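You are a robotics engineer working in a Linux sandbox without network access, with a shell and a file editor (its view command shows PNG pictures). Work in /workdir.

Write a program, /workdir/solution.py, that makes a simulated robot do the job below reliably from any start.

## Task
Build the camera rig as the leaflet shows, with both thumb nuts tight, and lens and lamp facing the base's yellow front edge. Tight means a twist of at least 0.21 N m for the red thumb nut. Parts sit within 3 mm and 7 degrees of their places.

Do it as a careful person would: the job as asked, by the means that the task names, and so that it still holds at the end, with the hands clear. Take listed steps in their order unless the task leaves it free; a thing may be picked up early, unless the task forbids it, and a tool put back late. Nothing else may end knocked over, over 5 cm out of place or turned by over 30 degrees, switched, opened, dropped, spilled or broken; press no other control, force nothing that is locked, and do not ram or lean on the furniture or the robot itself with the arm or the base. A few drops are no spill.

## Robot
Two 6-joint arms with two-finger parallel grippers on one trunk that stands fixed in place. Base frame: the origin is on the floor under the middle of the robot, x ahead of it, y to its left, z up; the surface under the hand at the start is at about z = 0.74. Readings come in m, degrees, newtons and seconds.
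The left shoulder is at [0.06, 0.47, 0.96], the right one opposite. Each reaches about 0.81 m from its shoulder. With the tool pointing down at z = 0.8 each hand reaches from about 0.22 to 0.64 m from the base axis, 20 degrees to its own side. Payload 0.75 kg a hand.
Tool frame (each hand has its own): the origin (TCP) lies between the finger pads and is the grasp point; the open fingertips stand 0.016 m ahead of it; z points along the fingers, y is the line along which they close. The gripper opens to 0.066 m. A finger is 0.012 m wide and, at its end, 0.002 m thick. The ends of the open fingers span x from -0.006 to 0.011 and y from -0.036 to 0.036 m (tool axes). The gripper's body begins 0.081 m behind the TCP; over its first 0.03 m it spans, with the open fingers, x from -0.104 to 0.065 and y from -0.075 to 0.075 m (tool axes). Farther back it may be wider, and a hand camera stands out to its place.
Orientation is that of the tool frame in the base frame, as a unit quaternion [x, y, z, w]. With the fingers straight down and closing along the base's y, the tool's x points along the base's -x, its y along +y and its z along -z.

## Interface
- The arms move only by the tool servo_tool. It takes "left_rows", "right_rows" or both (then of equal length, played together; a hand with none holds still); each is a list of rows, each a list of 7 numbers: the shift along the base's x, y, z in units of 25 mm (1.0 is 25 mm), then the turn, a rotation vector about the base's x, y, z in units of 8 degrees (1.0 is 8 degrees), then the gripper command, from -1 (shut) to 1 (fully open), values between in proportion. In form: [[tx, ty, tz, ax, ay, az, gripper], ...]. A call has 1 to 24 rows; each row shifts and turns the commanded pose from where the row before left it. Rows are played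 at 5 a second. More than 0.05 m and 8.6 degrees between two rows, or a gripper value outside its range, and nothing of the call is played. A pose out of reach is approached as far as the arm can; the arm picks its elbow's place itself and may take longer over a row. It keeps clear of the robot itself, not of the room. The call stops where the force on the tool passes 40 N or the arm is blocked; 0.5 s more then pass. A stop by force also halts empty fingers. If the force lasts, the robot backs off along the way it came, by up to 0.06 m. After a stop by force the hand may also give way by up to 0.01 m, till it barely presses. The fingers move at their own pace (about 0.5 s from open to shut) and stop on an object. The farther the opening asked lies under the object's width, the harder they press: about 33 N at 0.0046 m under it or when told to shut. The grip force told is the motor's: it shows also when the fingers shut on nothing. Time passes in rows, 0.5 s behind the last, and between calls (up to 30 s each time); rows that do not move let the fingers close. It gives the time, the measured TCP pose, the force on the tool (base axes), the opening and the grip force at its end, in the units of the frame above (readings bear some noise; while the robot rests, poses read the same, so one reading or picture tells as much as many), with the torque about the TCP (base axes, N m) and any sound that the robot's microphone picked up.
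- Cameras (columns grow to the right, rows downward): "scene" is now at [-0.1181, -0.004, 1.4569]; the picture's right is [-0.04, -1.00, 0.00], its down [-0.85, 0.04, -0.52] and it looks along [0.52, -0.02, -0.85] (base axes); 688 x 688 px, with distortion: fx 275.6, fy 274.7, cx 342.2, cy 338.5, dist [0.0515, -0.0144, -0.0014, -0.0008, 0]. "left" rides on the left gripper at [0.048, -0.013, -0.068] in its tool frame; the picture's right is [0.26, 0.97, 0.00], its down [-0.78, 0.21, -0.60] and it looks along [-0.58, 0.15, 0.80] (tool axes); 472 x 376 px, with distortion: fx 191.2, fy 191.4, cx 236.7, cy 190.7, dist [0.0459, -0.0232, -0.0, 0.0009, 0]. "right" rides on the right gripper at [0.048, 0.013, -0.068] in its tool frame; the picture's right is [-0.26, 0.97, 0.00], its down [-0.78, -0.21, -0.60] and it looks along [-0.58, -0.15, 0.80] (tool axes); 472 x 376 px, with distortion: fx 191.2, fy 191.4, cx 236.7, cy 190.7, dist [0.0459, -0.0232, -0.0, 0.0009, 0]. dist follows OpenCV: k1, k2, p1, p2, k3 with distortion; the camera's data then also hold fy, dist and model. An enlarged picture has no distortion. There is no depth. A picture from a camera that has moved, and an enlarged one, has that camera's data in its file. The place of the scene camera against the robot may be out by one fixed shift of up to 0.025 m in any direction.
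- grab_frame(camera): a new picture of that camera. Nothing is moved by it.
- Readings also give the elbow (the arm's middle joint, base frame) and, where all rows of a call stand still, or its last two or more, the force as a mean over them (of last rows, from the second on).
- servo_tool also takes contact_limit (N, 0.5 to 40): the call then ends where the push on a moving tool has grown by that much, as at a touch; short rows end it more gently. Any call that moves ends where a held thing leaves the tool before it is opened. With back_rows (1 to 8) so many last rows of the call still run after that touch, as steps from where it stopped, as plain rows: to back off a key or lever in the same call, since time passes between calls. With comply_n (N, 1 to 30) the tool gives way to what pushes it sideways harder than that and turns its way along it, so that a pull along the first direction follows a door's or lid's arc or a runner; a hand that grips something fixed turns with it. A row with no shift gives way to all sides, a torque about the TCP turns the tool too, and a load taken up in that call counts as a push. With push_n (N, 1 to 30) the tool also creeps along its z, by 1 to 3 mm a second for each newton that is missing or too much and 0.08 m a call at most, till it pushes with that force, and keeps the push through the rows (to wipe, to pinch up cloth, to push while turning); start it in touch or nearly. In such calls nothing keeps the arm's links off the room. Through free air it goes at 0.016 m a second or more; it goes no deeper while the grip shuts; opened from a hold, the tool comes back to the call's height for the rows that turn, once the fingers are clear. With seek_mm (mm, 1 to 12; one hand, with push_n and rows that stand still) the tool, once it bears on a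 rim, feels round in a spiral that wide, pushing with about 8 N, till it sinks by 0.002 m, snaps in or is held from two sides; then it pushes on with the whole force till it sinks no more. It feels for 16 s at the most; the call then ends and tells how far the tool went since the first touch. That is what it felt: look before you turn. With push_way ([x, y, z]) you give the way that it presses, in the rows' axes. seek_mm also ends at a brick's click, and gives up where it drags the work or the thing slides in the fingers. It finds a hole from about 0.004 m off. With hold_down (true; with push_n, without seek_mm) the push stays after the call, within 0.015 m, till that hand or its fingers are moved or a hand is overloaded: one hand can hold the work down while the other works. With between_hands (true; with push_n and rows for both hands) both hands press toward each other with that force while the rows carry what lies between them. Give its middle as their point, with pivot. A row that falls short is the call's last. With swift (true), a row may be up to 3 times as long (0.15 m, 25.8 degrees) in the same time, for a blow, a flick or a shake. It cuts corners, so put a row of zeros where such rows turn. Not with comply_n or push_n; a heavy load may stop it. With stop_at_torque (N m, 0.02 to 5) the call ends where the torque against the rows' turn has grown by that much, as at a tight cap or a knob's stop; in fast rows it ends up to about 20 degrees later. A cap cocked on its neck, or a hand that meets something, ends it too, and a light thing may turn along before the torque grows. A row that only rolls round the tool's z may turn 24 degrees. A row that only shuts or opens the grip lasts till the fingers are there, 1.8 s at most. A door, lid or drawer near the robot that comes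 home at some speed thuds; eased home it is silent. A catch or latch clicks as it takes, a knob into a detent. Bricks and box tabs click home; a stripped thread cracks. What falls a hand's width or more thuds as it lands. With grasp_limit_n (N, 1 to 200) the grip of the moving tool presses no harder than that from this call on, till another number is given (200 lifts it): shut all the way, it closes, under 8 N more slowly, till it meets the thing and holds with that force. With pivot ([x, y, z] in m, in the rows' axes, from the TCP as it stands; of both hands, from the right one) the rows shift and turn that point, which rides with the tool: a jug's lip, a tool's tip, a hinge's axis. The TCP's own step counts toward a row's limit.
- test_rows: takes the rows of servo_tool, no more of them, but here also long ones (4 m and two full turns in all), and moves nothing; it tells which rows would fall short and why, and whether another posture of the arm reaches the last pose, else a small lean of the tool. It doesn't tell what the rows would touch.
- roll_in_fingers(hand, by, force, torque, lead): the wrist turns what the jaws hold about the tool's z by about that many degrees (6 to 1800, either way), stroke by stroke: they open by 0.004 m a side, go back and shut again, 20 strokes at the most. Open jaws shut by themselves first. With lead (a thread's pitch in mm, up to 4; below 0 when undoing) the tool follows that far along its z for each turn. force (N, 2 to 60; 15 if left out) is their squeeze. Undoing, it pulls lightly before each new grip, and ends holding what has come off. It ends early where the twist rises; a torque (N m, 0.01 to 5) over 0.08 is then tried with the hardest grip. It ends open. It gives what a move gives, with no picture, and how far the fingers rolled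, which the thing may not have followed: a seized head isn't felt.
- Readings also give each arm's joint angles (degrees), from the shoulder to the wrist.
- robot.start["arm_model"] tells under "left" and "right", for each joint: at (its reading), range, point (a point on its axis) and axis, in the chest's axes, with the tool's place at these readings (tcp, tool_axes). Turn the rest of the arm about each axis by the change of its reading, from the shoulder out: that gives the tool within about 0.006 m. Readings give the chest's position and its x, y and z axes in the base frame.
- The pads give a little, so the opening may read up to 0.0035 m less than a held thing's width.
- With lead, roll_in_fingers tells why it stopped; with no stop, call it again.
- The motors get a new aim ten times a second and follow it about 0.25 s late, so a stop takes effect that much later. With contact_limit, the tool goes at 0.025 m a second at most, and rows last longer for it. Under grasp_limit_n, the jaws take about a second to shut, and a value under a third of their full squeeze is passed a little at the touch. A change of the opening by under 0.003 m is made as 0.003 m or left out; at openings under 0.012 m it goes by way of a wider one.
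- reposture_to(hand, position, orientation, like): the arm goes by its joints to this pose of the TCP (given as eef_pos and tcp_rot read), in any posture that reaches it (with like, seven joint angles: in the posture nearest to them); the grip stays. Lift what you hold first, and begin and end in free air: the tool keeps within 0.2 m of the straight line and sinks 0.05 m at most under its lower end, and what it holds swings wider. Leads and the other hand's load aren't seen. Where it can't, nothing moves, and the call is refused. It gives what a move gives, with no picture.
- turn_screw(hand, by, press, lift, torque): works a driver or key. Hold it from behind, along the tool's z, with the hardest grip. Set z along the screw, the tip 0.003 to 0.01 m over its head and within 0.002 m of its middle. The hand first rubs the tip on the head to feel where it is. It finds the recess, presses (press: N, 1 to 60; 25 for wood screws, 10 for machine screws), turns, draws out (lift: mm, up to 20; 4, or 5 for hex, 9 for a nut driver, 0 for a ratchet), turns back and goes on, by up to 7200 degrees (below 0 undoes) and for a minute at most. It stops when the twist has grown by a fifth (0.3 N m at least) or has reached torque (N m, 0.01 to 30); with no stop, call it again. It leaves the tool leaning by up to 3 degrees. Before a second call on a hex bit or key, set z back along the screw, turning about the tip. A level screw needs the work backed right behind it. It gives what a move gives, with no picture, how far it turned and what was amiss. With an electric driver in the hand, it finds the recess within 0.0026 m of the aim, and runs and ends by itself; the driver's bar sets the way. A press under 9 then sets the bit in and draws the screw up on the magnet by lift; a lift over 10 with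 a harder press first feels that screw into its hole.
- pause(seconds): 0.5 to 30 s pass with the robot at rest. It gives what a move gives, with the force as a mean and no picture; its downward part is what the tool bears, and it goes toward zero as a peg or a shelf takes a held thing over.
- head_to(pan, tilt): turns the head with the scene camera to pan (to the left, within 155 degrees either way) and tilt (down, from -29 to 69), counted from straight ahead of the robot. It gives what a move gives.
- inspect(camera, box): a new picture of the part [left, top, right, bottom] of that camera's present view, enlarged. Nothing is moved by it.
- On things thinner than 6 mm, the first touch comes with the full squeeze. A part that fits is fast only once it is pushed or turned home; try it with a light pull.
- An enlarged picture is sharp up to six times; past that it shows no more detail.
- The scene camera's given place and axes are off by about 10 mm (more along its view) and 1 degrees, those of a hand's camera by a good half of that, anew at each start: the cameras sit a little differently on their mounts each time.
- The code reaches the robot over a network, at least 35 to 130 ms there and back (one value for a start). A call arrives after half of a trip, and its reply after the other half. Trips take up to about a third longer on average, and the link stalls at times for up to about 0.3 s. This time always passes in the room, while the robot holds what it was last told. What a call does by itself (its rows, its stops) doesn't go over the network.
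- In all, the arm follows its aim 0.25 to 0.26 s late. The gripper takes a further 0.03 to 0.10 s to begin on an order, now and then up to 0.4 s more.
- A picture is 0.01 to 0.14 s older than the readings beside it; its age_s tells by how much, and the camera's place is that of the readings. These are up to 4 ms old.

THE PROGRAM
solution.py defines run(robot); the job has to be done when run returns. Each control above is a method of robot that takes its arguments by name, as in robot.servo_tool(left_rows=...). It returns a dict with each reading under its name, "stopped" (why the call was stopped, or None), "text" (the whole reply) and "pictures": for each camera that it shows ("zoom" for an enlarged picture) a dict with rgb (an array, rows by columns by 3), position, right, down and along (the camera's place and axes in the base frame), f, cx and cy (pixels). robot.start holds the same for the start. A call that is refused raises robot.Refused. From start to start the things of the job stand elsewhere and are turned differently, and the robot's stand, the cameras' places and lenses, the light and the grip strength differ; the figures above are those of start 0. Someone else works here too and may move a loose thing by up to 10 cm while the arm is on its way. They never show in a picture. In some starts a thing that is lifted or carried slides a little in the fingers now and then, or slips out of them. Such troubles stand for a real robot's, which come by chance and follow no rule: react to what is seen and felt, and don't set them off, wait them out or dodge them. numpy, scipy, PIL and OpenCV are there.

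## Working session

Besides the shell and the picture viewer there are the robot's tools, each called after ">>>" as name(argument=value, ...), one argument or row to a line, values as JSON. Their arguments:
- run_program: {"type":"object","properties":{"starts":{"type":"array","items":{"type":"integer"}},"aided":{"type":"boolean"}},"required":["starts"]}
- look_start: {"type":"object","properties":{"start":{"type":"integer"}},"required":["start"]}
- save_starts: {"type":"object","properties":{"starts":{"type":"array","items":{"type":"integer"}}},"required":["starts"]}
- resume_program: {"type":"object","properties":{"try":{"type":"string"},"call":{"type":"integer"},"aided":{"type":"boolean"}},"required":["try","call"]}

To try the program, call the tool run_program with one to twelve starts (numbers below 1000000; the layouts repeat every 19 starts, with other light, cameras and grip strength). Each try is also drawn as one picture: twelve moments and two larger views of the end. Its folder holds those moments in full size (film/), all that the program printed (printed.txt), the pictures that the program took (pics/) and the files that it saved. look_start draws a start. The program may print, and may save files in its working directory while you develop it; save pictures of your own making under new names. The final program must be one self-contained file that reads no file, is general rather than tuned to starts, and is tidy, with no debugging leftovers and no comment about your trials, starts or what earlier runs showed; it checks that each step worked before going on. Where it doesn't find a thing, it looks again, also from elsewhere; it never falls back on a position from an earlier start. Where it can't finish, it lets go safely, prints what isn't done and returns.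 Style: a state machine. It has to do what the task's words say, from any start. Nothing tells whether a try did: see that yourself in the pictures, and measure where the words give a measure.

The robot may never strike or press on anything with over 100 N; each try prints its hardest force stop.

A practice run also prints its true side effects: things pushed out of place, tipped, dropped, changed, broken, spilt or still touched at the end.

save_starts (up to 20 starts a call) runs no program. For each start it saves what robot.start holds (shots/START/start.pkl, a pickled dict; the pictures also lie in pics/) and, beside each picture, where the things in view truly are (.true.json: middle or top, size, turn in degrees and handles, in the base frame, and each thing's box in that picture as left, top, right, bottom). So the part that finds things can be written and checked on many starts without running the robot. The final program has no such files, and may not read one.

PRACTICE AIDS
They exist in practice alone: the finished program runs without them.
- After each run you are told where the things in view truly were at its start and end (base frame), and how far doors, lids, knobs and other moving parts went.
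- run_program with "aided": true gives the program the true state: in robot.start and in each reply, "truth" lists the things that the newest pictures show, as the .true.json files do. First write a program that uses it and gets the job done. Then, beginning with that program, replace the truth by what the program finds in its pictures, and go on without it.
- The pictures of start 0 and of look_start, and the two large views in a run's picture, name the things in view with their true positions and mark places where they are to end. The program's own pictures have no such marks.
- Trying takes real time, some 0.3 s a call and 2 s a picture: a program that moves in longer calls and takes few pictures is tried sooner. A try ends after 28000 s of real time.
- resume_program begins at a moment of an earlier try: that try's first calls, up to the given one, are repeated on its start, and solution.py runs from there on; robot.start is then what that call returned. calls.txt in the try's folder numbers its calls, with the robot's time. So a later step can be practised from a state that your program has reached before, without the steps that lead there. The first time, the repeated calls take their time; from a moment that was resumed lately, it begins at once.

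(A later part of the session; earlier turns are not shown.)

View /workdir/pics/a.png

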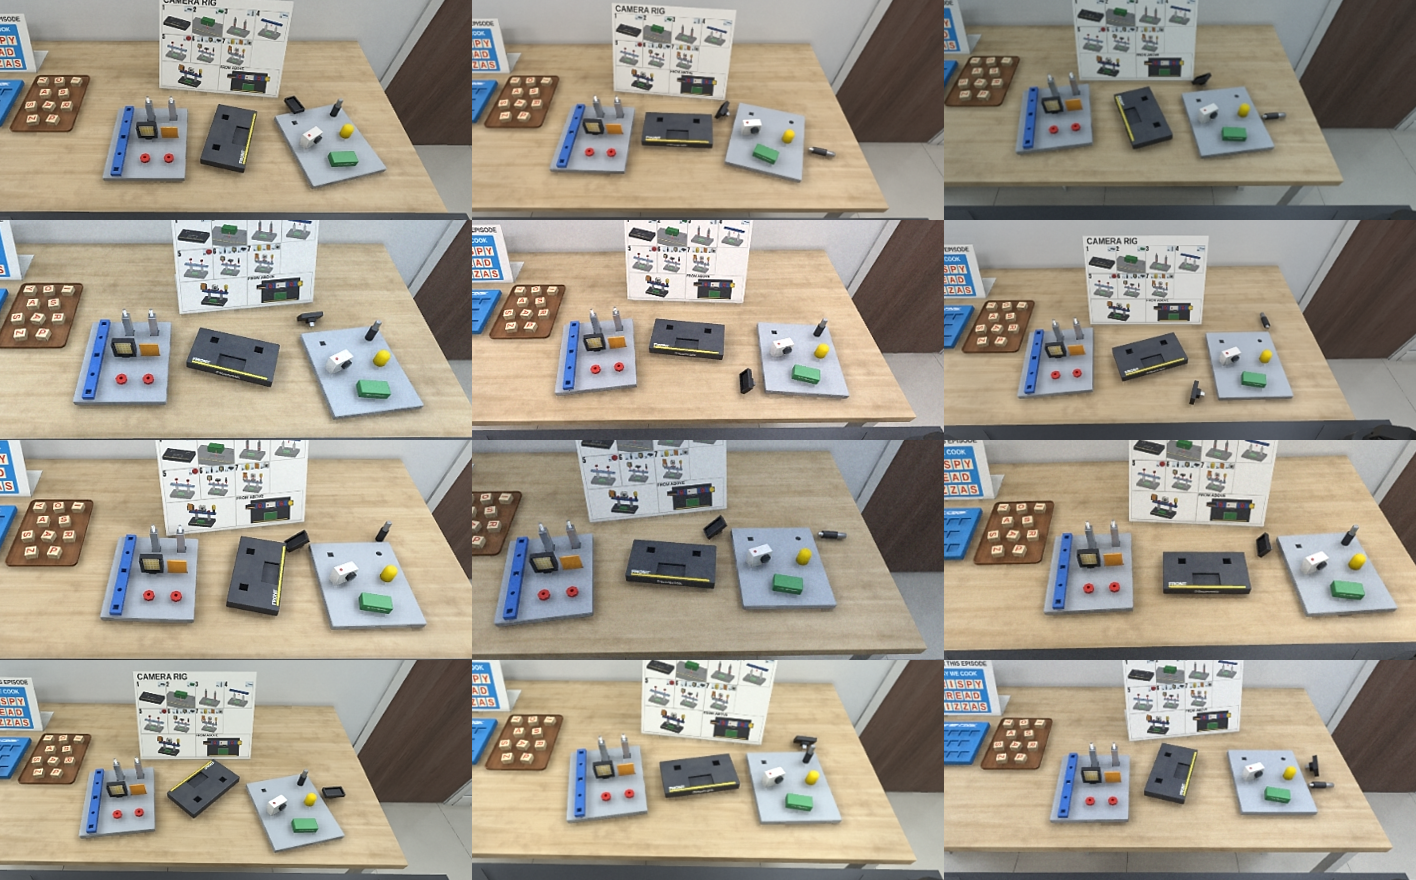

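```bash
cd /workdir && ls -la . src dev && cat build.sh && wc -l src/*.py
```

```text
.:
total 96
drwxr-xr-x  9 agent agent  4096 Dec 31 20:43 .
drwxr-xr-x 22 root  root   4096 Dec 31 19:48 ..
drwxr-xr-x  2 agent agent  4096 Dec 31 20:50 __pycache__
-rwxr-xr-x  1 agent agent   195 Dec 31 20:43 build.sh
drwxr-xr-x  2 agent agent  4096 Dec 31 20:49 dev
drwxr-xr-x  2 agent agent  4096 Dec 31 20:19 pics
drwxr-xr-x 29 agent agent  4096 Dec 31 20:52 runs
drwxr-xr-x 21 agent agent  4096 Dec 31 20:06 shots
-rw-r--r--  1 agent agent 51502 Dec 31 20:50 solution.py
drwxr-xr-x  2 agent agent  4096 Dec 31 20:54 src
drwxr-xr-x  3 agent agent  4096 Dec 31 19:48 start0

dev:
total 46916
drwxr-xr-x 2 agent agent     4096 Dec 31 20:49 .
drwxr-xr-x 9 agent agent     4096 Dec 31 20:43 ..
-rw-r--r-- 1 agent agent      827 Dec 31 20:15 an1.py
-rw-r--r-- 1 agent agent      803 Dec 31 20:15 an2.py
-rw-r--r-- 1 agent agent     1686 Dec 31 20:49 an_rep.py
-rw-r--r-- 1 agent agent     2962 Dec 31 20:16 basic.py
-rw-r--r-- 1 agent agent    15478 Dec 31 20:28 cams11.pkl
-rw-r--r-- 1 agent agent    15478 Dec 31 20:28 cams9.pkl
-rw-r--r-- 1 agent agent     1547 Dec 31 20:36 err1.py
-rw-r--r-- 1 agent agent     2649 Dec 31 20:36 fing.py
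-rw-r--r-- 1 agent agent     1887 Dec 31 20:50 h_collect.py
-rw-r--r-- 1 agent agent     1454 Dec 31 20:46 h_rep.py
-rw-r--r-- 1 agent agent     1568 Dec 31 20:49 lib.py
-rw-r--r-- 1 agent agent 47926558 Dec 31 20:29 meas.pkl
-rw-r--r-- 1 agent agent     1442 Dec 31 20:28 meas1.py
-rw-r--r-- 1 agent agent     4918 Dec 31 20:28 meas2.py
-rw-r--r-- 1 agent agent      519 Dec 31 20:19 mont.py
-rw-r--r-- 1 agent agent     3963 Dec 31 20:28 params.py
-rw-r--r-- 1 agent agent      846 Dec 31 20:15 plot.py
-rw-r--r-- 1 agent agent      249 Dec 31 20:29 showm.py
-rw-r--r-- 1 agent agent      971 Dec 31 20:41 t_hand.py
-rw-r--r-- 1 agent agent      234 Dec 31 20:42 t_parts.py

src:
total 68
drwxr-xr-x 2 agent agent  4096 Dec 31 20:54 .
drwxr-xr-x 9 agent agent  4096 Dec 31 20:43 ..
-rw-r--r-- 1 agent agent  2592 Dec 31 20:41 00_head.py
-rw-r--r-- 1 agent agent  8021 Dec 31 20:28 10_shapes.py
-rw-r--r-- 1 agent agent  5792 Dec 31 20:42 20_parts.py
-rw-r--r-- 1 agent agent 16519 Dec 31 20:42 30_vision.py
-rw-r--r-- 1 agent agent 13061 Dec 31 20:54 40_arms.py
-rw-r--r-- 1 agent agent  3645 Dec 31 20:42 50_sight.py
#!/bin/sh
# build.sh [dev file...] : concatenates src and optional dev hooks into solution.py
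cd /workdir; cat src/*.py "$@" > solution.py; python3 -m py_compile solution.py && wc -l solution.py
  102 src/00_head.py
  163 src/10_shapes.py
   96 src/20_parts.py
  311 src/30_vision.py
  257 src/40_arms.py
   63 src/50_sight.py
  992 total
```

```bash
cd /workdir && cat src/00_head.py src/10_shapes.py src/20_parts.py
```

```text
"""Builds the camera rig of the leaflet with two soft arms.

The program keeps a model of the table and fits it to the cameras' pictures by the parts' edges.
Each part is found, gripped, lined up over its seat by sight, set in and checked. A state machine
(class Job) takes the leaflet's steps in order and goes back to looking whenever a check fails.
"""
import functools
import itertools

import cv2
import numpy as np
from numpy.lib.stride_tricks import sliding_window_view
from scipy.spatial import ConvexHull
from scipy.spatial.transform import Rotation

cv2.setNumThreads(1)

MM = 0.001
DEG = np.pi / 180
TABLE_Z = 0.74
UP = np.array([0.0, 0.0, 1.0])
SIDES = ("left", "right")


# ---------------------------------------------------------------- poses

def rot_about(axis, angle):
    i, j = (axis + 1) % 3, (axis + 2) % 3
    R = np.zeros(np.shape(angle) + (3, 3))
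    R[..., axis, axis] = 1
    R[..., i, i] = R[..., j, j] = np.cos(angle)
    R[..., j, i] = np.sin(angle)
    R[..., i, j] = -R[..., j, i]
    return R


rot_x, rot_y, rot_z = (functools.partial(rot_about, axis) for axis in range(3))


def rot_exp(w):
    return cv2.Rodrigues(np.asarray(w, float))[0]


def rot_log(R):
    return Rotation.from_matrix(R).as_rotvec()


def pose(p=(0, 0, 0), R=np.eye(3)):
    """A 4 x 4 pose, or a stack of them."""
    T = np.zeros(np.broadcast_shapes(np.shape(p)[:-1], R.shape[:-2]) + (4, 4))
    T[..., :3, 3], T[..., :3, :3], T[..., 3, 3] = p, R, 1
    return T


inv = np.linalg.inv


def carry(T, points):
    return np.asarray(points) @ T[:3, :3].T + T[:3, 3]


def shifted(T, by):
    return pose(T[..., :3, 3] + by, T[..., :3, :3])


def nudged(T, d):
    """T shifted by d[:3] and turned about its own origin by d[3:], both in the outer axes."""
    return pose(T[:3, 3] + d[:3], rot_exp(d[3:]) @ T[:3, :3])


def difference(T, origin):
    """The d for which nudged(origin, d) is T."""
    return np.r_[T[:3, 3] - origin[:3, 3], rot_log(T[:3, :3] @ origin[:3, :3].T)]


def norm(v):
    return np.sqrt(np.sum(np.square(v), axis=-1))


def unit(v):
    v = np.asarray(v, float)
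    return v / (norm(v)[..., None] + 1e-12)


def dot(a, b):
    return np.sum(a * b, axis=-1)


def wrap(a):
    return (a + np.pi) % (2 * np.pi) - np.pi


def angle_between(a, b):
    return np.arccos(np.clip(dot(unit(a), unit(b)), -1, 1))


def turn_onto(a, b):
    """The smallest rotation that takes direction a to direction b."""
    axis = np.cross(unit(a), unit(b))
    if norm(axis) < 1e-9:
        axis = np.cross(a, [0.6, 0.8, 0.1])
    return rot_exp(unit(axis) * angle_between(a, b))


# ---------------------------------------------------------------- shapes

UNKNOWN, WOOD, GREY, SLATE, BLACK, METAL, BLUE, RED, GREEN, YELLOW, AMBER, WHITE, LEDS = range(13)
PAINT = np.array([(120, 120, 120), (190, 170, 135), (160, 170, 185), (65, 70, 80), (48, 48, 52),
                  (150, 152, 158), (55, 105, 200), (200, 45, 50), (65, 150, 95), (210, 185, 20),
                  (205, 135, 35), (215, 215, 212), (175, 170, 140)], float)


def rectangle(width, depth):
    return np.array([[1, 1], [-1, 1], [-1, -1], [1, -1]]) * [width / 2, depth / 2]


def circle(diameter, corners=24):
    a = (np.arange(corners) + 0.5) * 2 * np.pi / corners
    return np.c_[np.cos(a), np.sin(a)] * diameter / (1 + np.cos(np.pi / corners))


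class Piece:
    """A stack of outlines, given in mm: a convex block, or a hollow with its mouth on top."""

    def __init__(self, levels, paint, at=(0, 0, 0), R=None, rounded=0.0, hollow=False, through=False):
        rings = np.array([np.c_[outline, np.full(len(outline), z)] for z, outline in levels], float)
        R = np.eye(3) if R is None else R
        self.rings = (rings @ R.T + at) * MM
        self.axis, self.paint, self.rounded = R[:, 2], paint, rounded * MM
        self.hollow, self.through = hollow, through
        ahead = np.roll(self.rings, -1, axis=1)
        self.sides = unit(np.cross(ahead[1:] - self.rings[:-1], self.rings[1:] - ahead[:-1]))

    def planes(self):
        """Outward normals and offsets of the faces; a hollow leaves out its chamfer."""
        count = 1 if self.hollow else len(self.sides)
        normals = np.r_[self.sides[:count].reshape(-1, 3), [-self.axis, self.axis]]
        offsets = (self.rings[:count + 1].reshape(-1, 3) @ normals.T).max(axis=0)
        if self.hollow:
            offsets[:-2] += 0.5 * MM
            offsets[-2:] = offsets[-2] + MM * self.through, self.rings[-1, 0] @ self.axis + MM
        return np.c_[normals, offsets]

    def edges(self):
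        """Rows of: both ends, both faces' normals, rounding, paint, and whether the edge is a groove."""
        sides = -self.sides if self.hollow else self.sides
        floor = self.hollow and not self.through
        n = self.rings.shape[1]
        faces = np.r_[np.tile(self.axis if floor else -self.axis, (1, n, 1)), sides, np.tile(self.axis, (1, n, 1))]
        groove = np.zeros(self.rings.shape[:2] + (1,))
        groove[0] = floor
        around = np.dstack([self.rings, np.roll(self.rings, -1, axis=1), faces[:-1], faces[1:], groove])
        upright = np.dstack([self.rings[:-1], self.rings[1:], np.roll(sides, 1, axis=1), sides,
                             np.full(sides.shape[:2], self.hollow)])
        rows = np.r_[around.reshape(-1, 13), upright.reshape(-1, 13)]
        return np.c_[rows[:, :12], np.full(len(rows), self.rounded), np.full(len(rows), self.paint), rows[:, 12]]


def block(size, at, paint, rounded=0.0, R=None):
    outline = rectangle(*size[:2])
    return Piece([(0, outline), (size[2], outline)], paint, at, R, rounded)


def rod(profile, at, paint, R=None, corners=24, rounded=0.0):
    return Piece([(z, circle(d, corners)) for z, d in profile], paint, at, R, rounded)


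def socket(size, depth, chamfer, at, paint, through=False, R=None):
    """A hole under the point at; size is a diameter or a width and a depth."""
    def outline(more):
        return circle(size + more, 20) if np.isscalar(size) else rectangle(size[0] + more, size[1] + more)
    levels = [(-depth, outline(0)), (-chamfer, outline(0)), (0, outline(2 * chamfer))]
    return Piece(levels, paint, at, R, hollow=True, through=through)


class Shape:
    """Convex blocks less some hollows."""

    def __init__(self, *pieces):
        blocks = [p for p in pieces if not p.hollow]
        planes = [p.planes() for p in blocks + [p for p in pieces if p.hollow]]
        self.blocks = blocks
        self.planes = np.concatenate(planes).astype(np.float32)
        self.first = np.cumsum([0] + [len(p) for p in planes[:-1]])
        self.paints = np.array([p.paint for p in blocks])
        self.edges = np.concatenate([p.edges() for p in pieces])
        self.corners = np.concatenate([p.rings.reshape(-1, 3) for p in blocks])
        self.low, self.high = self.corners.min(axis=0), self.corners.max(axis=0)
        self.centre = (self.low + self.high) / 2
        self.radius = norm(self.corners - self.centre).max()

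    def cast(self, origin, rays):
        """How far each ray goes till it meets the shape, and the paint that it meets."""
        slope = self.planes[:, :3] @ rays.T.astype(np.float32)
        slope[np.abs(slope) < 1e-7] = 1e-7
        t = (self.planes[:, 3] - self.planes[:, :3] @ origin.astype(np.float32))[:, None] / slope
        enter = np.maximum.reduceat(np.where(slope < 0, t, -9), self.first)
        leave = np.minimum.reduceat(np.where(slope > 0, t, 9), self.first)
        n = len(self.paints)
        hit = enter[:n]
        for begin, end in zip(enter[n:], leave[n:]):
            hit = np.where((begin <= hit) & (hit <= end), end, hit)
        hit = np.where((hit < leave[:n]) & (hit > 0), hit, np.inf)
        return hit.min(axis=0), self.paints[hit.argmin(axis=0)]

    def distance(self, points):
        """A lower bound of each point's distance from the shape, below zero inside it."""
        outside = np.maximum.reduceat(self.planes[:, :3] @ points.T - self.planes[:, 3:], self.first)
        n = len(self.paints)
        solid = outside[:n].min(axis=0)
        return np.maximum(solid, -outside[n:].min(axis=0)) if len(outside) > n else solid

    def skin(self, spacing):
        """Points spread over the blocks' surfaces."""
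        points = []
        for piece in self.blocks:
            rings = piece.rings[:, ::max(1, piece.rings.shape[1] // 8)]
            ends = [np.broadcast_to(ring.mean(axis=0), (1,) + ring.shape) for ring in (rings[0], rings[-1])]
            rings = np.r_[ends[0], rings, ends[1]]
            ahead = np.roll(rings, -1, axis=1)
            for a, b, c, d in zip(*(r.reshape(-1, 3) for r in (rings[:-1], ahead[:-1], rings[1:], ahead[1:]))):
                u = np.linspace(0, 1, int(max(norm(b - a), norm(d - c)) / spacing) + 2)[:, None, None]
                v = np.linspace(0, 1, int(norm(c - a) / spacing) + 2)[:, None]
                points.append(((a + (b - a) * u) * (1 - v) + (c + (d - c) * u) * v).reshape(-1, 3))
        points = np.concatenate(points)
        return points[np.unique(np.round(points / (0.6 * spacing)), axis=0, return_index=True)[1]]


class Body:
    """A shape at a place, which is given in its parent's frame or else in the room's."""

    def __init__(self, name, shape=None, local=None, parent=None):
        self.name, self.shape, self.parent = name, shape, parent
        self.local = np.eye(4) if local is None else local

    @property
    def pose(self):
        return self.local if self.parent is None else self.parent.pose @ self.local

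    @property
    def centre(self):
        return carry(self.pose, self.shape.centre)

    def put(self, T, parent=None):
        self.parent = parent
        self.local = T if parent is None else inv(parent.pose) @ T

    def lineage(self):
        return [self] + (self.parent.lineage() if self.parent else [])


def cast(bodies, origin, rays):
    """For each ray: the distance to the first body that it meets, the paint there and that body's index."""
    far, paint, which = np.full(len(rays), np.inf), np.full(len(rays), UNKNOWN), np.full(len(rays), -1)
    for index, body in enumerate(bodies):
        T = body.pose
        to = carry(T, body.shape.centre) - origin
        along = rays @ to
        near = np.flatnonzero((to @ to - along ** 2 < body.shape.radius ** 2) & (along > -body.shape.radius))
        if len(near):
            t, met = body.shape.cast((origin - T[:3, 3]) @ T[:3, :3], rays[near] @ T[:3, :3])
            closer = t < far[near]
            near = near[closer]
            far[near], paint[near], which[near] = t[closer], met[closer], index
    return far, paint, which


# ---------------------------------------------------------------- the kit

class Kind:
    """A sort of part. Its origin is at its foot, x runs along its width and its front faces -y.

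    turns tells in how many headings it looks the same, flips whether it also does so upside down.
    Each grip is (axis, width, point, cost): the fingers close along that axis on that point, in mm.
    """

    def __init__(self, name, paint, shape, turns=1, flips=False, grips=()):
        self.name, self.paint, self.shape, self.grips, self.turns = name, paint, shape, grips, turns
        self.round = turns > 4
        twins = pose(R=rot_z(np.arange(turns) * 2 * np.pi / turns))
        flip = pose((0, 0, shape.high[2]), rot_x(np.pi))
        self.twins = np.r_[twins, twins @ flip] if flips else twins
        self.skin = shape.skin(max(5 * MM, shape.radius / 14))

    def rests(self):
        """The poses in which it may lie on a level surface, each with the turn after which it repeats."""
        corners, weight = self.shape.corners, self.skin.mean(axis=0)
        faces = ConvexHull(corners).equations
        rests, ups = [], []
        for up in -faces[np.argsort(faces[:, :3] @ weight + faces[:, 3])[::-1], :3]:
            R = turn_onto(up, UP)
            turned = (corners - weight) @ R.T
            feet = turned[turned[:, 2] < turned[:, 2].min() + 0.3 * MM, :2]
            same = self.twins[:, :3, :3] @ up
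            margin = (feet @ circle(2, 16).T).max(axis=0).min()
            if margin > 0.3 * MM and all(angle_between(same, other).min() > 14 * DEG for other in ups):
                ups.append(up)
                lift = -(corners @ R.T)[:, 2].min()
                rests.append((pose(np.r_[-(R @ self.shape.centre)[:2], lift], R), 2 * np.pi / np.sum(same @ up > 0.999)))
        return rests


def lamp_shape():
    rails = [block((3.4, 8.2, 47.7), (s * 27.3, -8.9, 20), BLACK, 0.4) for s in (-1, 1)]
    lips = [block((7, 2.5, 47.7), (s * 25.5, -11.75, 20), BLACK, 0.4) for s in (-1, 1)]
    return Shape(block((12, 12, 12), (0, 0, 0), METAL, 0.7), block((22, 20, 8), (0, 0, 12), BLACK, 1),
                 block((58, 16, 50), (0, 3.2, 20), BLACK, 2.5), block((58, 8.2, 4.7), (0, -8.9, 20), BLACK, 0.4),
                 block((42, 0.2, 42), (0, -4.9, 24.7), LEDS), *rails, *lips)


def windscreen_shape():
    bow = np.radians([0, 25, 47, 68, 90])
    profile = [(3.7 * (1 - np.cos(a)), 32 - 7.4 * (1 - np.sin(a))) for a in bow]
    profile += [(42 - 12 * (1 - np.cos(a)), 32 - 24 * (1 - np.sin(a))) for a in bow[::-1]]
    return Shape(rod(profile, (0, 0, 0), YELLOW, corners=24), socket(17, 28, 1, (0, 0, 0), YELLOW, R=rot_x(np.pi)))


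X, Y, Z = range(3)
POST_HOLES = [(-62, 30, 30), (62, 30, 30)]
BAR_HOLES = [(-115, 0, 14), (0, 0, 14), (115, 0, 14)]

BASE = Kind("base", SLATE, Shape(
    block((230, 130, 30), (0, 0, 0), SLATE, 2.2), block((200, 6, 0.2), (0, -59.3, 30), YELLOW),
    socket((71.2, 39.2), 10, 1.5, (0, -34, 30), SLATE), *[socket((21, 21), 22, 1.5, at, SLATE) for at in POST_HOLES]))
FIRST_TRAY = Kind("first tray", GREY, Shape(
    block((230, 270, 20), (0, 0, 0), GREY), socket((52, 5), 16, 1, (65, 10, 20), GREY),
    *[socket((22, 22), 16, 1.2, (x, 90, 20), GREY) for x in (0, 70)], socket((14, 14), 12, 1.1, (0, 10, 20), GREY)))
SECOND_TRAY = Kind("second tray", GREY, Shape(
    block((230, 270, 20), (0, 0, 0), GREY), socket((14, 14), 12, 1.1, (-65, 90, 20), GREY), socket(13, 12, 1, (70, 90, 20), GREY)))
BATTERY = Kind("battery", GREEN, Shape(block((70, 38, 24), (0, 0, 0), GREEN, 2.2)), 2, True,
               [(Y, 38, (0, 0, 17), 0), (Z, 24, (0, 10, 12), 2)])
POST = Kind("post", METAL, Shape(
    block((20, 20, 85), (0, 0, 0), METAL, 0.9), rod([(85, 7.8), (108, 7.8), (109, 6)], (0, 0, 0), METAL, corners=16)), 4, False,
    [(Y, 20, (0, 0, 70), 0), (Y, 20, (0, 0, 50), 0.5)])
BAR = Kind("bar", BLUE, Shape(
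    block((260, 28, 14), (0, 0, 0), BLUE, 0.5), *[socket((13, 13), 14, 1, at, BLUE, True) for at in BAR_HOLES],
    *[socket(9.2, 14, 0.6, (x, 0, 14), BLUE, True) for x in (-62, 62)]), 2, True,
    [(Y, 28, (0, 0, 8), 0), (Z, 14, (0, 5, 7), 2)])
NUT = Kind("nut", RED, Shape(
    rod([(0, 19), (5, 19)], (0, 0, 0), RED), rod([(5, 28), (14, 28), (15, 25.5)], (0, 0, 0), RED),
    socket(8.5, 15, 0.1, (0, 0, 15), RED, True)), 24, False,
    [(Y, 28, (0, 0, 10), 0)])
LAMP = Kind("lamp", BLACK, lamp_shape(), 1, False,
            [(X, 58, (0, 3, 55), 0.3), (Y, 16, (0, 3.2, 58), 0), (X, 58, (0, 3, 38), 0.8)])
CRADLE = Kind("cradle", BLACK, Shape(
    block((12, 12, 12), (0, 0, 0), METAL, 0.7), block((24, 23, 12), (0, 0, 12), BLACK, 1.2),
    block((66, 38, 14), (0, 0, 24), BLACK, 0.6), socket((57.4, 29.2), 10, 1.2, (0, 0, 38), BLACK)), 2, False,
    [(Y, 38, (0, 0, 31), 0), (X, 4.3, (30.85, 0, 35), 1), (Y, 4.4, (0, 16.8, 35), 1.5), (X, 24, (0, 0, 17), 1),
     (Y, 23, (0, 0, 17), 1), (X, 12, (0, 0, 6), 2), (Y, 12, (0, 0, 6), 2)])
MIC = Kind("microphone", BLACK, Shape(
    rod([(0, 10.5), (0.75, 12), (12, 12)], (0, 0, 0), METAL, corners=16), rod([(12, 22), (52.5, 22)], (0, 0, 0), BLACK),
    rod([(52.5, 16), (77, 16), (79, 12)], (0, 0, 0), METAL, corners=16)), 24, False,
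    [(Y, 22, (0, 0, 42), 0), (Y, 22, (0, 0, 30), 0.3)])
FILTER = Kind("filter", AMBER, Shape(block((50, 4, 62), (0, 0, 0), AMBER, 1)), 2, True,
              [(Y, 4, (0, 0, 56), 0), (X, 50, (0, 0, 53), 1)])
CAMERA = Kind("camera", WHITE, Shape(
    block((56, 28, 45), (0, 0, 0), WHITE, 1.1), rod([(0, 26), (8.3, 26)], (8, -14, 28), BLACK, rot_x(np.pi / 2)),
    rod([(0, 8), (1.6, 8)], (-16, 0, 45), RED, corners=16)), 1, False,
    [(X, 56, (0, 0, 30), 0), (Y, 28, (-18, 0, 33), 0.5), (Z, 45, (5, 0, 22.5), 2)])
WINDSCREEN = Kind("windscreen", YELLOW, windscreen_shape(), 24, False, [(Y, 32, (0, 0, 24), 0)])
```

```bash
cd /workdir && cat src/30_vision.py
```

```text
# ---------------------------------------------------------------- pictures and edge fitting

def paint_steps():
    """The change of log colour that is sure to show between two paints; shading may hide the rest."""
    f = np.log(PAINT + 15)
    step = f[:, None] - f[None]
    light = step.mean(axis=2, keepdims=True)
    doubt = np.where((np.arange(len(f))[:, None] == METAL) | (np.arange(len(f)) == METAL), 0.75, 0.5)[..., None]
    step = step - light + np.sign(light) * np.maximum(np.abs(light) - doubt, 0)
    step[UNKNOWN] = step[:, UNKNOWN] = 0
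    return step * (norm(step) > 0.2)[..., None]


PAINT_STEP = paint_steps()
HUES = {BLUE: (218, 18, 0.4), RED: (358, 14, 0.3), GREEN: (141, 25, 0.25), YELLOW: (52, 9, 0.5), AMBER: (35, 9, 0.55)}


def ramp(x, low, high):
    return np.clip((x - low) / (high - low), 0, 1)


class View:
    """A picture without distortion, and the camera body that took it."""

    def __init__(self, camera, rgb, f, cx, cy):
        self.camera, self.rgb, self.f, self.middle = camera, rgb, f, np.array([cx, cy])
        self.size = np.array(rgb.shape[1::-1])
        self.image = cv2.GaussianBlur(rgb.astype(np.float32), (0, 0), 0.7)
        self._maps = {}

    def reduced(self, times):
        if times <= 1:
            return self
        if ("reduced", times) not in self._maps:
            w, h = self.size // times
            small = cv2.resize(self.rgb[:h * times, :w * times], (w, h), interpolation=cv2.INTER_AREA)
            self._maps["reduced", times] = View(self.camera, small, self.f / times, *((self.middle + 0.5) / times - 0.5))
        return self._maps["reduced", times]

    def project(self, points):
        T = self.camera.pose
        local = (points - T[:3, 3]) @ T[:3, :3]
        return local[..., :2] / np.maximum(local[..., 2:], 1e-4) * self.f + self.middle, local[..., 2]

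    def rays(self, pixels):
        pixels = np.atleast_2d(pixels)
        return unit(np.c_[(pixels - self.middle) / self.f, np.ones(len(pixels))]) @ self.camera.pose[:3, :3].T

    def on_level(self, pixels, z):
        origin, rays = self.camera.pose[:3, 3], self.rays(pixels)
        return origin + rays * ((z - origin[2]) / np.minimum(rays[:, 2], -1e-3))[:, None]

    def holds(self, pixels, margin=0):
        return np.all((pixels >= margin) & (pixels <= self.size - 1 - margin), axis=-1)

    def likeness(self, paint):
        """For each pixel, from 0 to 1, how much it looks like this paint."""
        if "hsv" not in self._maps:
            self._maps["hsv"] = cv2.split(cv2.cvtColor(self.image, cv2.COLOR_RGB2HSV))
        if paint not in self._maps:
            hue, saturation, value = self._maps["hsv"]
            light = value / max(np.percentile(value[::4, ::4], 85), 130)
            if paint in HUES:
                middle, width, least = HUES[paint]
                like = (ramp(np.abs((hue - middle + 180) % 360 - 180), 1.4 * width, 0.8 * width)
                        * ramp(saturation, least - 0.08, least + 0.08) * ramp(light, 0.15, 0.28))
            elif paint in (BLACK, SLATE):
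                like = ramp(light, 0.62, 0.42) * ramp(saturation * light, 0.2, 0.12)
            elif paint == WOOD:
                like = (ramp(np.abs(hue - 36), 28, 18) * ramp(saturation, 0.08, 0.16)
                        * ramp(saturation, 0.62, 0.52) * ramp(light, 0.35, 0.5))
            elif paint == WHITE:
                like = ramp(saturation, 0.2, 0.1) * ramp(light, 0.6, 1.1)
            else:
                like = (1 - self.likeness(WOOD)) * ramp(saturation, 0.38, 0.28) * ramp(light, 0.3, 0.5)
            self._maps[paint] = like.astype(np.float32)
        return self._maps[paint]

    def ridges(self):
        """Eight maps of edge strength, one for each direction of the edge's normal."""
        if "ridges" not in self._maps:
            logs = np.log(self.image + 15)
            gx, gy = (cv2.Sobel(logs, cv2.CV_32F, *order, scale=0.125) for order in ((1, 0), (0, 1)))
            xx, xy, yy = dot(gx, gx), dot(gx, gy), dot(gy, gy)
            maps = []
            for a in np.arange(8) * np.pi / 4:
                energy = np.maximum((xx - yy) * np.float32(np.cos(a)) + xy * np.float32(2 * np.sin(a)) - 0.3 * (xx + yy), 0)
                maps.append(cv2.GaussianBlur(energy / (energy + 0.003), (0, 0), 0.7))
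            self._maps["ridges"] = np.array(maps)
        return self._maps["ridges"]


class Outline:
    """Points on those edges of some bodies that a view should show."""

    def __init__(self, view, bodies, scene, spacing=6.0, most=400):
        origin = view.camera.pose[:3, 3]
        rows = np.concatenate([self._edge_points(view, body, index, spacing, most) for index, body in enumerate(bodies)])
        to = rows[:, 9:12] - origin
        far, behind, _ = cast(scene, origin, unit(to))
        seen = far > norm(to) - 2.5 * MM
        rows, behind = rows[seen], behind[seen]
        self.view, self.bodies = view, bodies
        self.points, self.paint, self.owner = rows[:, :3], rows[:, 12].astype(int), rows[:, 13].astype(int)
        self.rim, self.source = rows[:, 14] > 0, rows[:, 15:]
        self.behind = np.where(self.rim, behind, self.paint)
        self.pixels, self.depth = view.project(self.points)
        along = unit(view.project(self.points + rows[:, 3:6] * 1e-4)[0] - self.pixels)
        self.normals = along[:, ::-1] * [1, -1]
        outward = view.project(self.points + rows[:, 6:9] * 1e-4)[0] - self.pixels
        self.normals[dot(self.normals, outward) < 0] *= -1

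    @staticmethod
    def _edge_points(view, body, index, spacing, most):
        T = body.pose
        eye = carry(inv(T), view.camera.pose[:3, 3])
        edges = body.shape.edges
        sight = eye - edges[:, :3]
        front, other = dot(sight, edges[:, 6:9]) > 0, dot(sight, edges[:, 9:12]) > 0
        sharp = dot(edges[:, 6:9], edges[:, 9:12]) < 0.87
        rim = (front != other) & (edges[:, 14] == 0)
        chosen = np.flatnonzero(rim | (front & other & sharp))
        along = edges[chosen, 3:6] - edges[chosen, :3]
        sight = sight[chosen] - along / 2
        ends = np.r_[0, np.cumsum(norm(np.cross(along, unit(sight))) * view.f / np.maximum(norm(sight), 0.04))]
        marks = np.arange(spacing / 2, ends[-1], spacing)
        k = np.searchsorted(ends, marks) - 1
        share = (marks - ends[k]) / (ends[k + 1] - ends[k])
        points = edges[chosen[k], :3] + along[k] * share[:, None]
        pixels, depth = view.project(carry(T, points))
        keep = np.flatnonzero(view.holds(pixels, 3) & (depth > 0.02))
        if len(keep) > most:
            keep = keep[np.linspace(0, len(keep) - 1, most).astype(int)]
        k, points, share = k[keep], points[keep], share[keep]
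        rows, rim, along = edges[chosen[k]], rim[chosen[k]], unit(along[k])
        between = rows[:, 6:9] + rows[:, 9:12]
        outward = unit(np.cross(along, eye - points))
        outward = np.where(rim[:, None], outward * np.sign(dot(outward, between))[:, None], unit(between))
        core = points - rows[:, 12:13] * between / (1 + dot(rows[:, 6:9], rows[:, 9:12]))[:, None]
        R = T[:3, :3].T
        return np.c_[carry(T, core + rows[:, 12:13] * outward), along @ R, outward @ R,
                     carry(T, points + 0.5 * MM * outward), rows[:, 13], np.full(len(k), index), rim, chosen[k], share]

    def match(self, reach, keep=4):
        """Looks along each point's normal for the picture's best edges: their offsets and their worth."""
        count = len(self.points)
        self.step = PAINT_STEP[self.behind, self.paint]
        self.offsets, self.worth = np.zeros((count, keep)), np.zeros((count, keep))
        if count == 0:
            return self
        s = np.arange(-reach - 3, reach + 4)
        along = self.normals[:, ::-1] * [1, -1]
        line = self.pixels[:, None] + s[:, None] * self.normals[:, None]
        strips = [cv2.remap(self.view.image, (line + side * along[:, None]).astype(np.float32), None,
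                            cv2.INTER_LINEAR, borderMode=cv2.BORDER_REPLICATE) for side in (-2.0, 0.0, 2.0)]
        profile = sum(strips) / 3
        slope = (profile[:, 3:-1] - profile[:, 1:-3]) / 2
        skew = (strips[2] - strips[0])[:, 2:-2] / 4
        strength = norm(slope)
        middle = strength[:, 1:-1]
        peak = (middle >= strength[:, :-2]) & (middle > strength[:, 2:])
        level = (profile[:, 1:-5] + profile[:, 5:-1]) / 2 + 15
        change = slope[:, 1:-1] / level
        contrast = np.maximum(norm(change) - norm(skew[:, 1:-1] / level), 0)
        expected = norm(self.step)[:, None]
        worth = peak * contrast ** 2 / (contrast ** 2 + (0.035 + 0.05 * expected) ** 2)
        worth *= np.where(expected > 0, ramp(dot(unit(change), unit(self.step)[:, None]), -0.35, 0.35), 1)
        best = np.argsort(-worth * np.exp(-0.5 * (s[3:-3] / reach) ** 2), axis=1)[:, :keep]
        before, top, after = (np.take_along_axis(strength, best + k, axis=1) for k in range(3))
        fine = np.clip((after - before) / (2 * (2 * top - before - after) + 1e-6), -0.5, 0.5)
        self.offsets, self.worth = best - reach + fine, np.take_along_axis(worth, best, axis=1)
        return self

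    def jacobian(self, free):
        """How far each point moves along its normal, in pixels, as the free bodies shift and turn."""
        view = self.view
        facing = np.c_[self.normals, -dot(self.normals, self.pixels - view.middle) / view.f]
        pull = (facing * (view.f / self.depth)[:, None]) @ view.camera.pose[:3, :3].T
        J = np.zeros((len(pull), 6 * len(free)))
        for k, body in enumerate(free):
            sign = np.array([body in b.lineage() for b in self.bodies], float)[self.owner] - (body in view.camera.lineage())
            if sign.any():
                R = np.eye(3) if body.parent is None else body.parent.pose[:3, :3]
                J[:, 6 * k:6 * k + 6] = np.c_[pull @ R, np.cross(self.points - body.pose[:3, 3], pull) @ R] * sign[:, None]
        return J

    def agreement(self, width=1.3):
        """For each point, from 0 to 1, how well the picture has an edge there."""
        width = np.hypot(width, 0.25 * MM * self.view.f / self.depth)[:, None]
        return (self.worth * np.exp(-0.5 * (self.offsets / width) ** 2)).max(axis=1, initial=0)

    def support(self, body):
        """The share of a body's edges that the picture bears out, and their weighted number."""
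        mine = self.owner == self.bodies.index(body)
        weight = np.where(norm(self.step) > 0, 1.0, np.where(self.rim & (self.paint != self.behind), 0.6, 0.2))[mine]
        return weight @ self.agreement()[mine] / (weight.sum() + 1e-6), weight.sum()


class Prior:
    """Where a body is expected in its parent's frame, and by how much (mm, degrees) that may be out."""

    def __init__(self, body, shift=0.0, turn=0.0, at=None, covariance=None):
        self.body, self.at = body, body.local.copy() if at is None else at
        spread = np.r_[np.broadcast_to(shift, 3) * MM, np.broadcast_to(turn, 3) * DEG]
        self.weight = np.linalg.inv(np.diag(spread ** 2) if covariance is None else covariance)


class Fit:
    """Moves the priors' bodies till their edges and those of the other shown bodies lie on the pictures' edges.

    A shot is (view, bodies to fit, all bodies in the way); a stage is (reduction of the pictures, reach of the search in pixels).
    """

    def __init__(self, shots, priors, stages=((2, 8), (1, 6), (1, 3)), most=400):
        self.free = [prior.body for prior in priors]
        weight = np.zeros((6 * len(priors),) * 2)
        for k, prior in enumerate(priors):
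            weight[6 * k:6 * k + 6, 6 * k:6 * k + 6] = prior.weight
        for reduction, reach in stages:
            outlines = [Outline(view.reduced(reduction), bodies, scene, 5.0, most).match(reach) for view, bodies, scene in shots]
            astray = np.concatenate([difference(prior.body.local, prior.at) for prior in priors])
            move = self._solve(outlines, weight, astray, reach)
            for body, d in zip(self.free, move.reshape(-1, 6)):
                body.local = nudged(body.local, d)
        self.outlines = outlines
        for outline in outlines:
            outline.offsets = outline.offsets - (outline.jacobian(self.free) @ move)[:, None]

    def _solve(self, outlines, weight, astray, reach):
        J = np.concatenate([o.jacobian(self.free) for o in outlines])
        offsets = np.concatenate([o.offsets for o in outlines])
        worth = np.concatenate([o.worth for o in outlines])
        scale = np.concatenate([o.view.f / o.depth for o in outlines]) * MM
        trust = 1 / (1.2 ** 2 + (0.5 * scale) ** 2)
        move = np.zeros(len(astray))
        for width in np.geomspace(0.6 * reach, max(0.2 * reach, 0.8), 9):
            miss = offsets - (J @ move)[:, None]
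            share = worth * np.exp(-0.5 * miss ** 2 / (width ** 2 + (0.15 * scale[:, None]) ** 2))
            share *= trust[:, None] / (share.sum(axis=1, keepdims=True) + 0.25)
            self.information = J.T @ (J * share.sum(axis=1)[:, None]) + weight
            move = move + np.linalg.solve(self.information, J.T @ (share * miss).sum(axis=1) - weight @ (astray + move))
        return move

    def support(self, body):
        """The share of a body's edges that the pictures bear out, and their weighted number."""
        found = np.array([o.support(body) for o in self.outlines if body in o.bodies]).reshape(-1, 2)
        return found[:, 0] @ found[:, 1] / (found[:, 1].sum() + 1e-6), found[:, 1].sum()

    def agreement(self):
        return np.concatenate([[0]] + [o.agreement() for o in self.outlines]).mean()

    def covariance(self, body):
        k = 6 * self.free.index(body)
        return np.linalg.inv(self.information)[k:k + 6, k:k + 6]


def slide_scores(outline, reach, roll=0.0):
    """How well an outline, rolled about its middle, suits the picture at each shift within reach."""
    view = outline.view
    turn = rot_z(roll)[:2, :2]
    middle = outline.pixels.mean(axis=0)
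    pixels, normals = (outline.pixels - middle) @ turn.T + middle, outline.normals @ turn.T

    def windows(key, maps):
        if ("windows", key, reach) not in view._maps:
            padded = np.pad(maps, [(0, 0)] * (maps.ndim - 2) + [(reach, reach)] * 2)
            view._maps["windows", key, reach] = sliding_window_view(padded, (2 * reach + 1,) * 2, axis=(-2, -1))
        return view._maps["windows", key, reach]

    def spots(at):
        return tuple(np.clip(np.round(at), 0, view.size - 1).astype(int).T[::-1])

    clear = outline.rim & (outline.paint != outline.behind)
    weight = np.where(clear, 1, 0.35).astype(np.float32)
    direction = np.round(np.arctan2(normals[:, 1], normals[:, 0]) * 8 / np.pi).astype(int) % 8
    scores = np.tensordot(weight, windows("ridges", view.ridges())[(direction,) + spots(pixels)], 1)
    for paint in np.unique(outline.paint[clear]):
        k = clear & (outline.paint == paint)
        like = windows(paint, view.likeness(paint))
        inside = like[spots(pixels[k] - 1.5 * normals[k])]
        scores += 0.7 * (inside * (1 - like[spots(pixels[k] + 1.5 * normals[k])])).sum(axis=0)
    return scores / (weight.sum() + 0.7 * clear.sum() + 2)


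def best_slide(outline, reach, rolls=(0.0,)):
    """The best score, with its shift in pixels and its roll; near shifts are slightly preferred."""
    if len(outline.points) < 6:
        return 0.0, np.zeros(2), 0.0
    s = np.arange(-reach, reach + 1)
    favour = 1 - 0.1 * (s[:, None] ** 2 + s ** 2) / reach ** 2
    found = []
    for roll in rolls:
        scores = slide_scores(outline, reach, roll) * favour
        y, x = np.unravel_index(scores.argmax(), scores.shape)
        found.append((scores[y, x], np.array([s[x], s[y]], float), roll))
    return max(found, key=lambda f: f[0])


def aim_camera(view, bodies, scene, mover, reach, reduction=2):
    """Turns mover, which carries the view's camera, about that camera till the bodies lie on their pictures."""
    small = view.reduced(reduction)
    outline = Outline(small, bodies, scene, 4.0, 250 // len(bodies) + 30)
    score, shift, roll = best_slide(outline, int(reach * small.f) + 2, np.array([0, -0.4, 0.4]) * reach)
    if score > 0:
        middle, eye = outline.pixels.mean(axis=0), view.camera.pose[:3, 3]
        wanted, seen = small.rays(middle)[0], small.rays(middle + shift)[0]
        R = rot_exp(-roll * wanted) @ turn_onto(seen, wanted)
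        mover.put(pose(eye - R @ eye, R) @ mover.pose, mover.parent)
    return score
```

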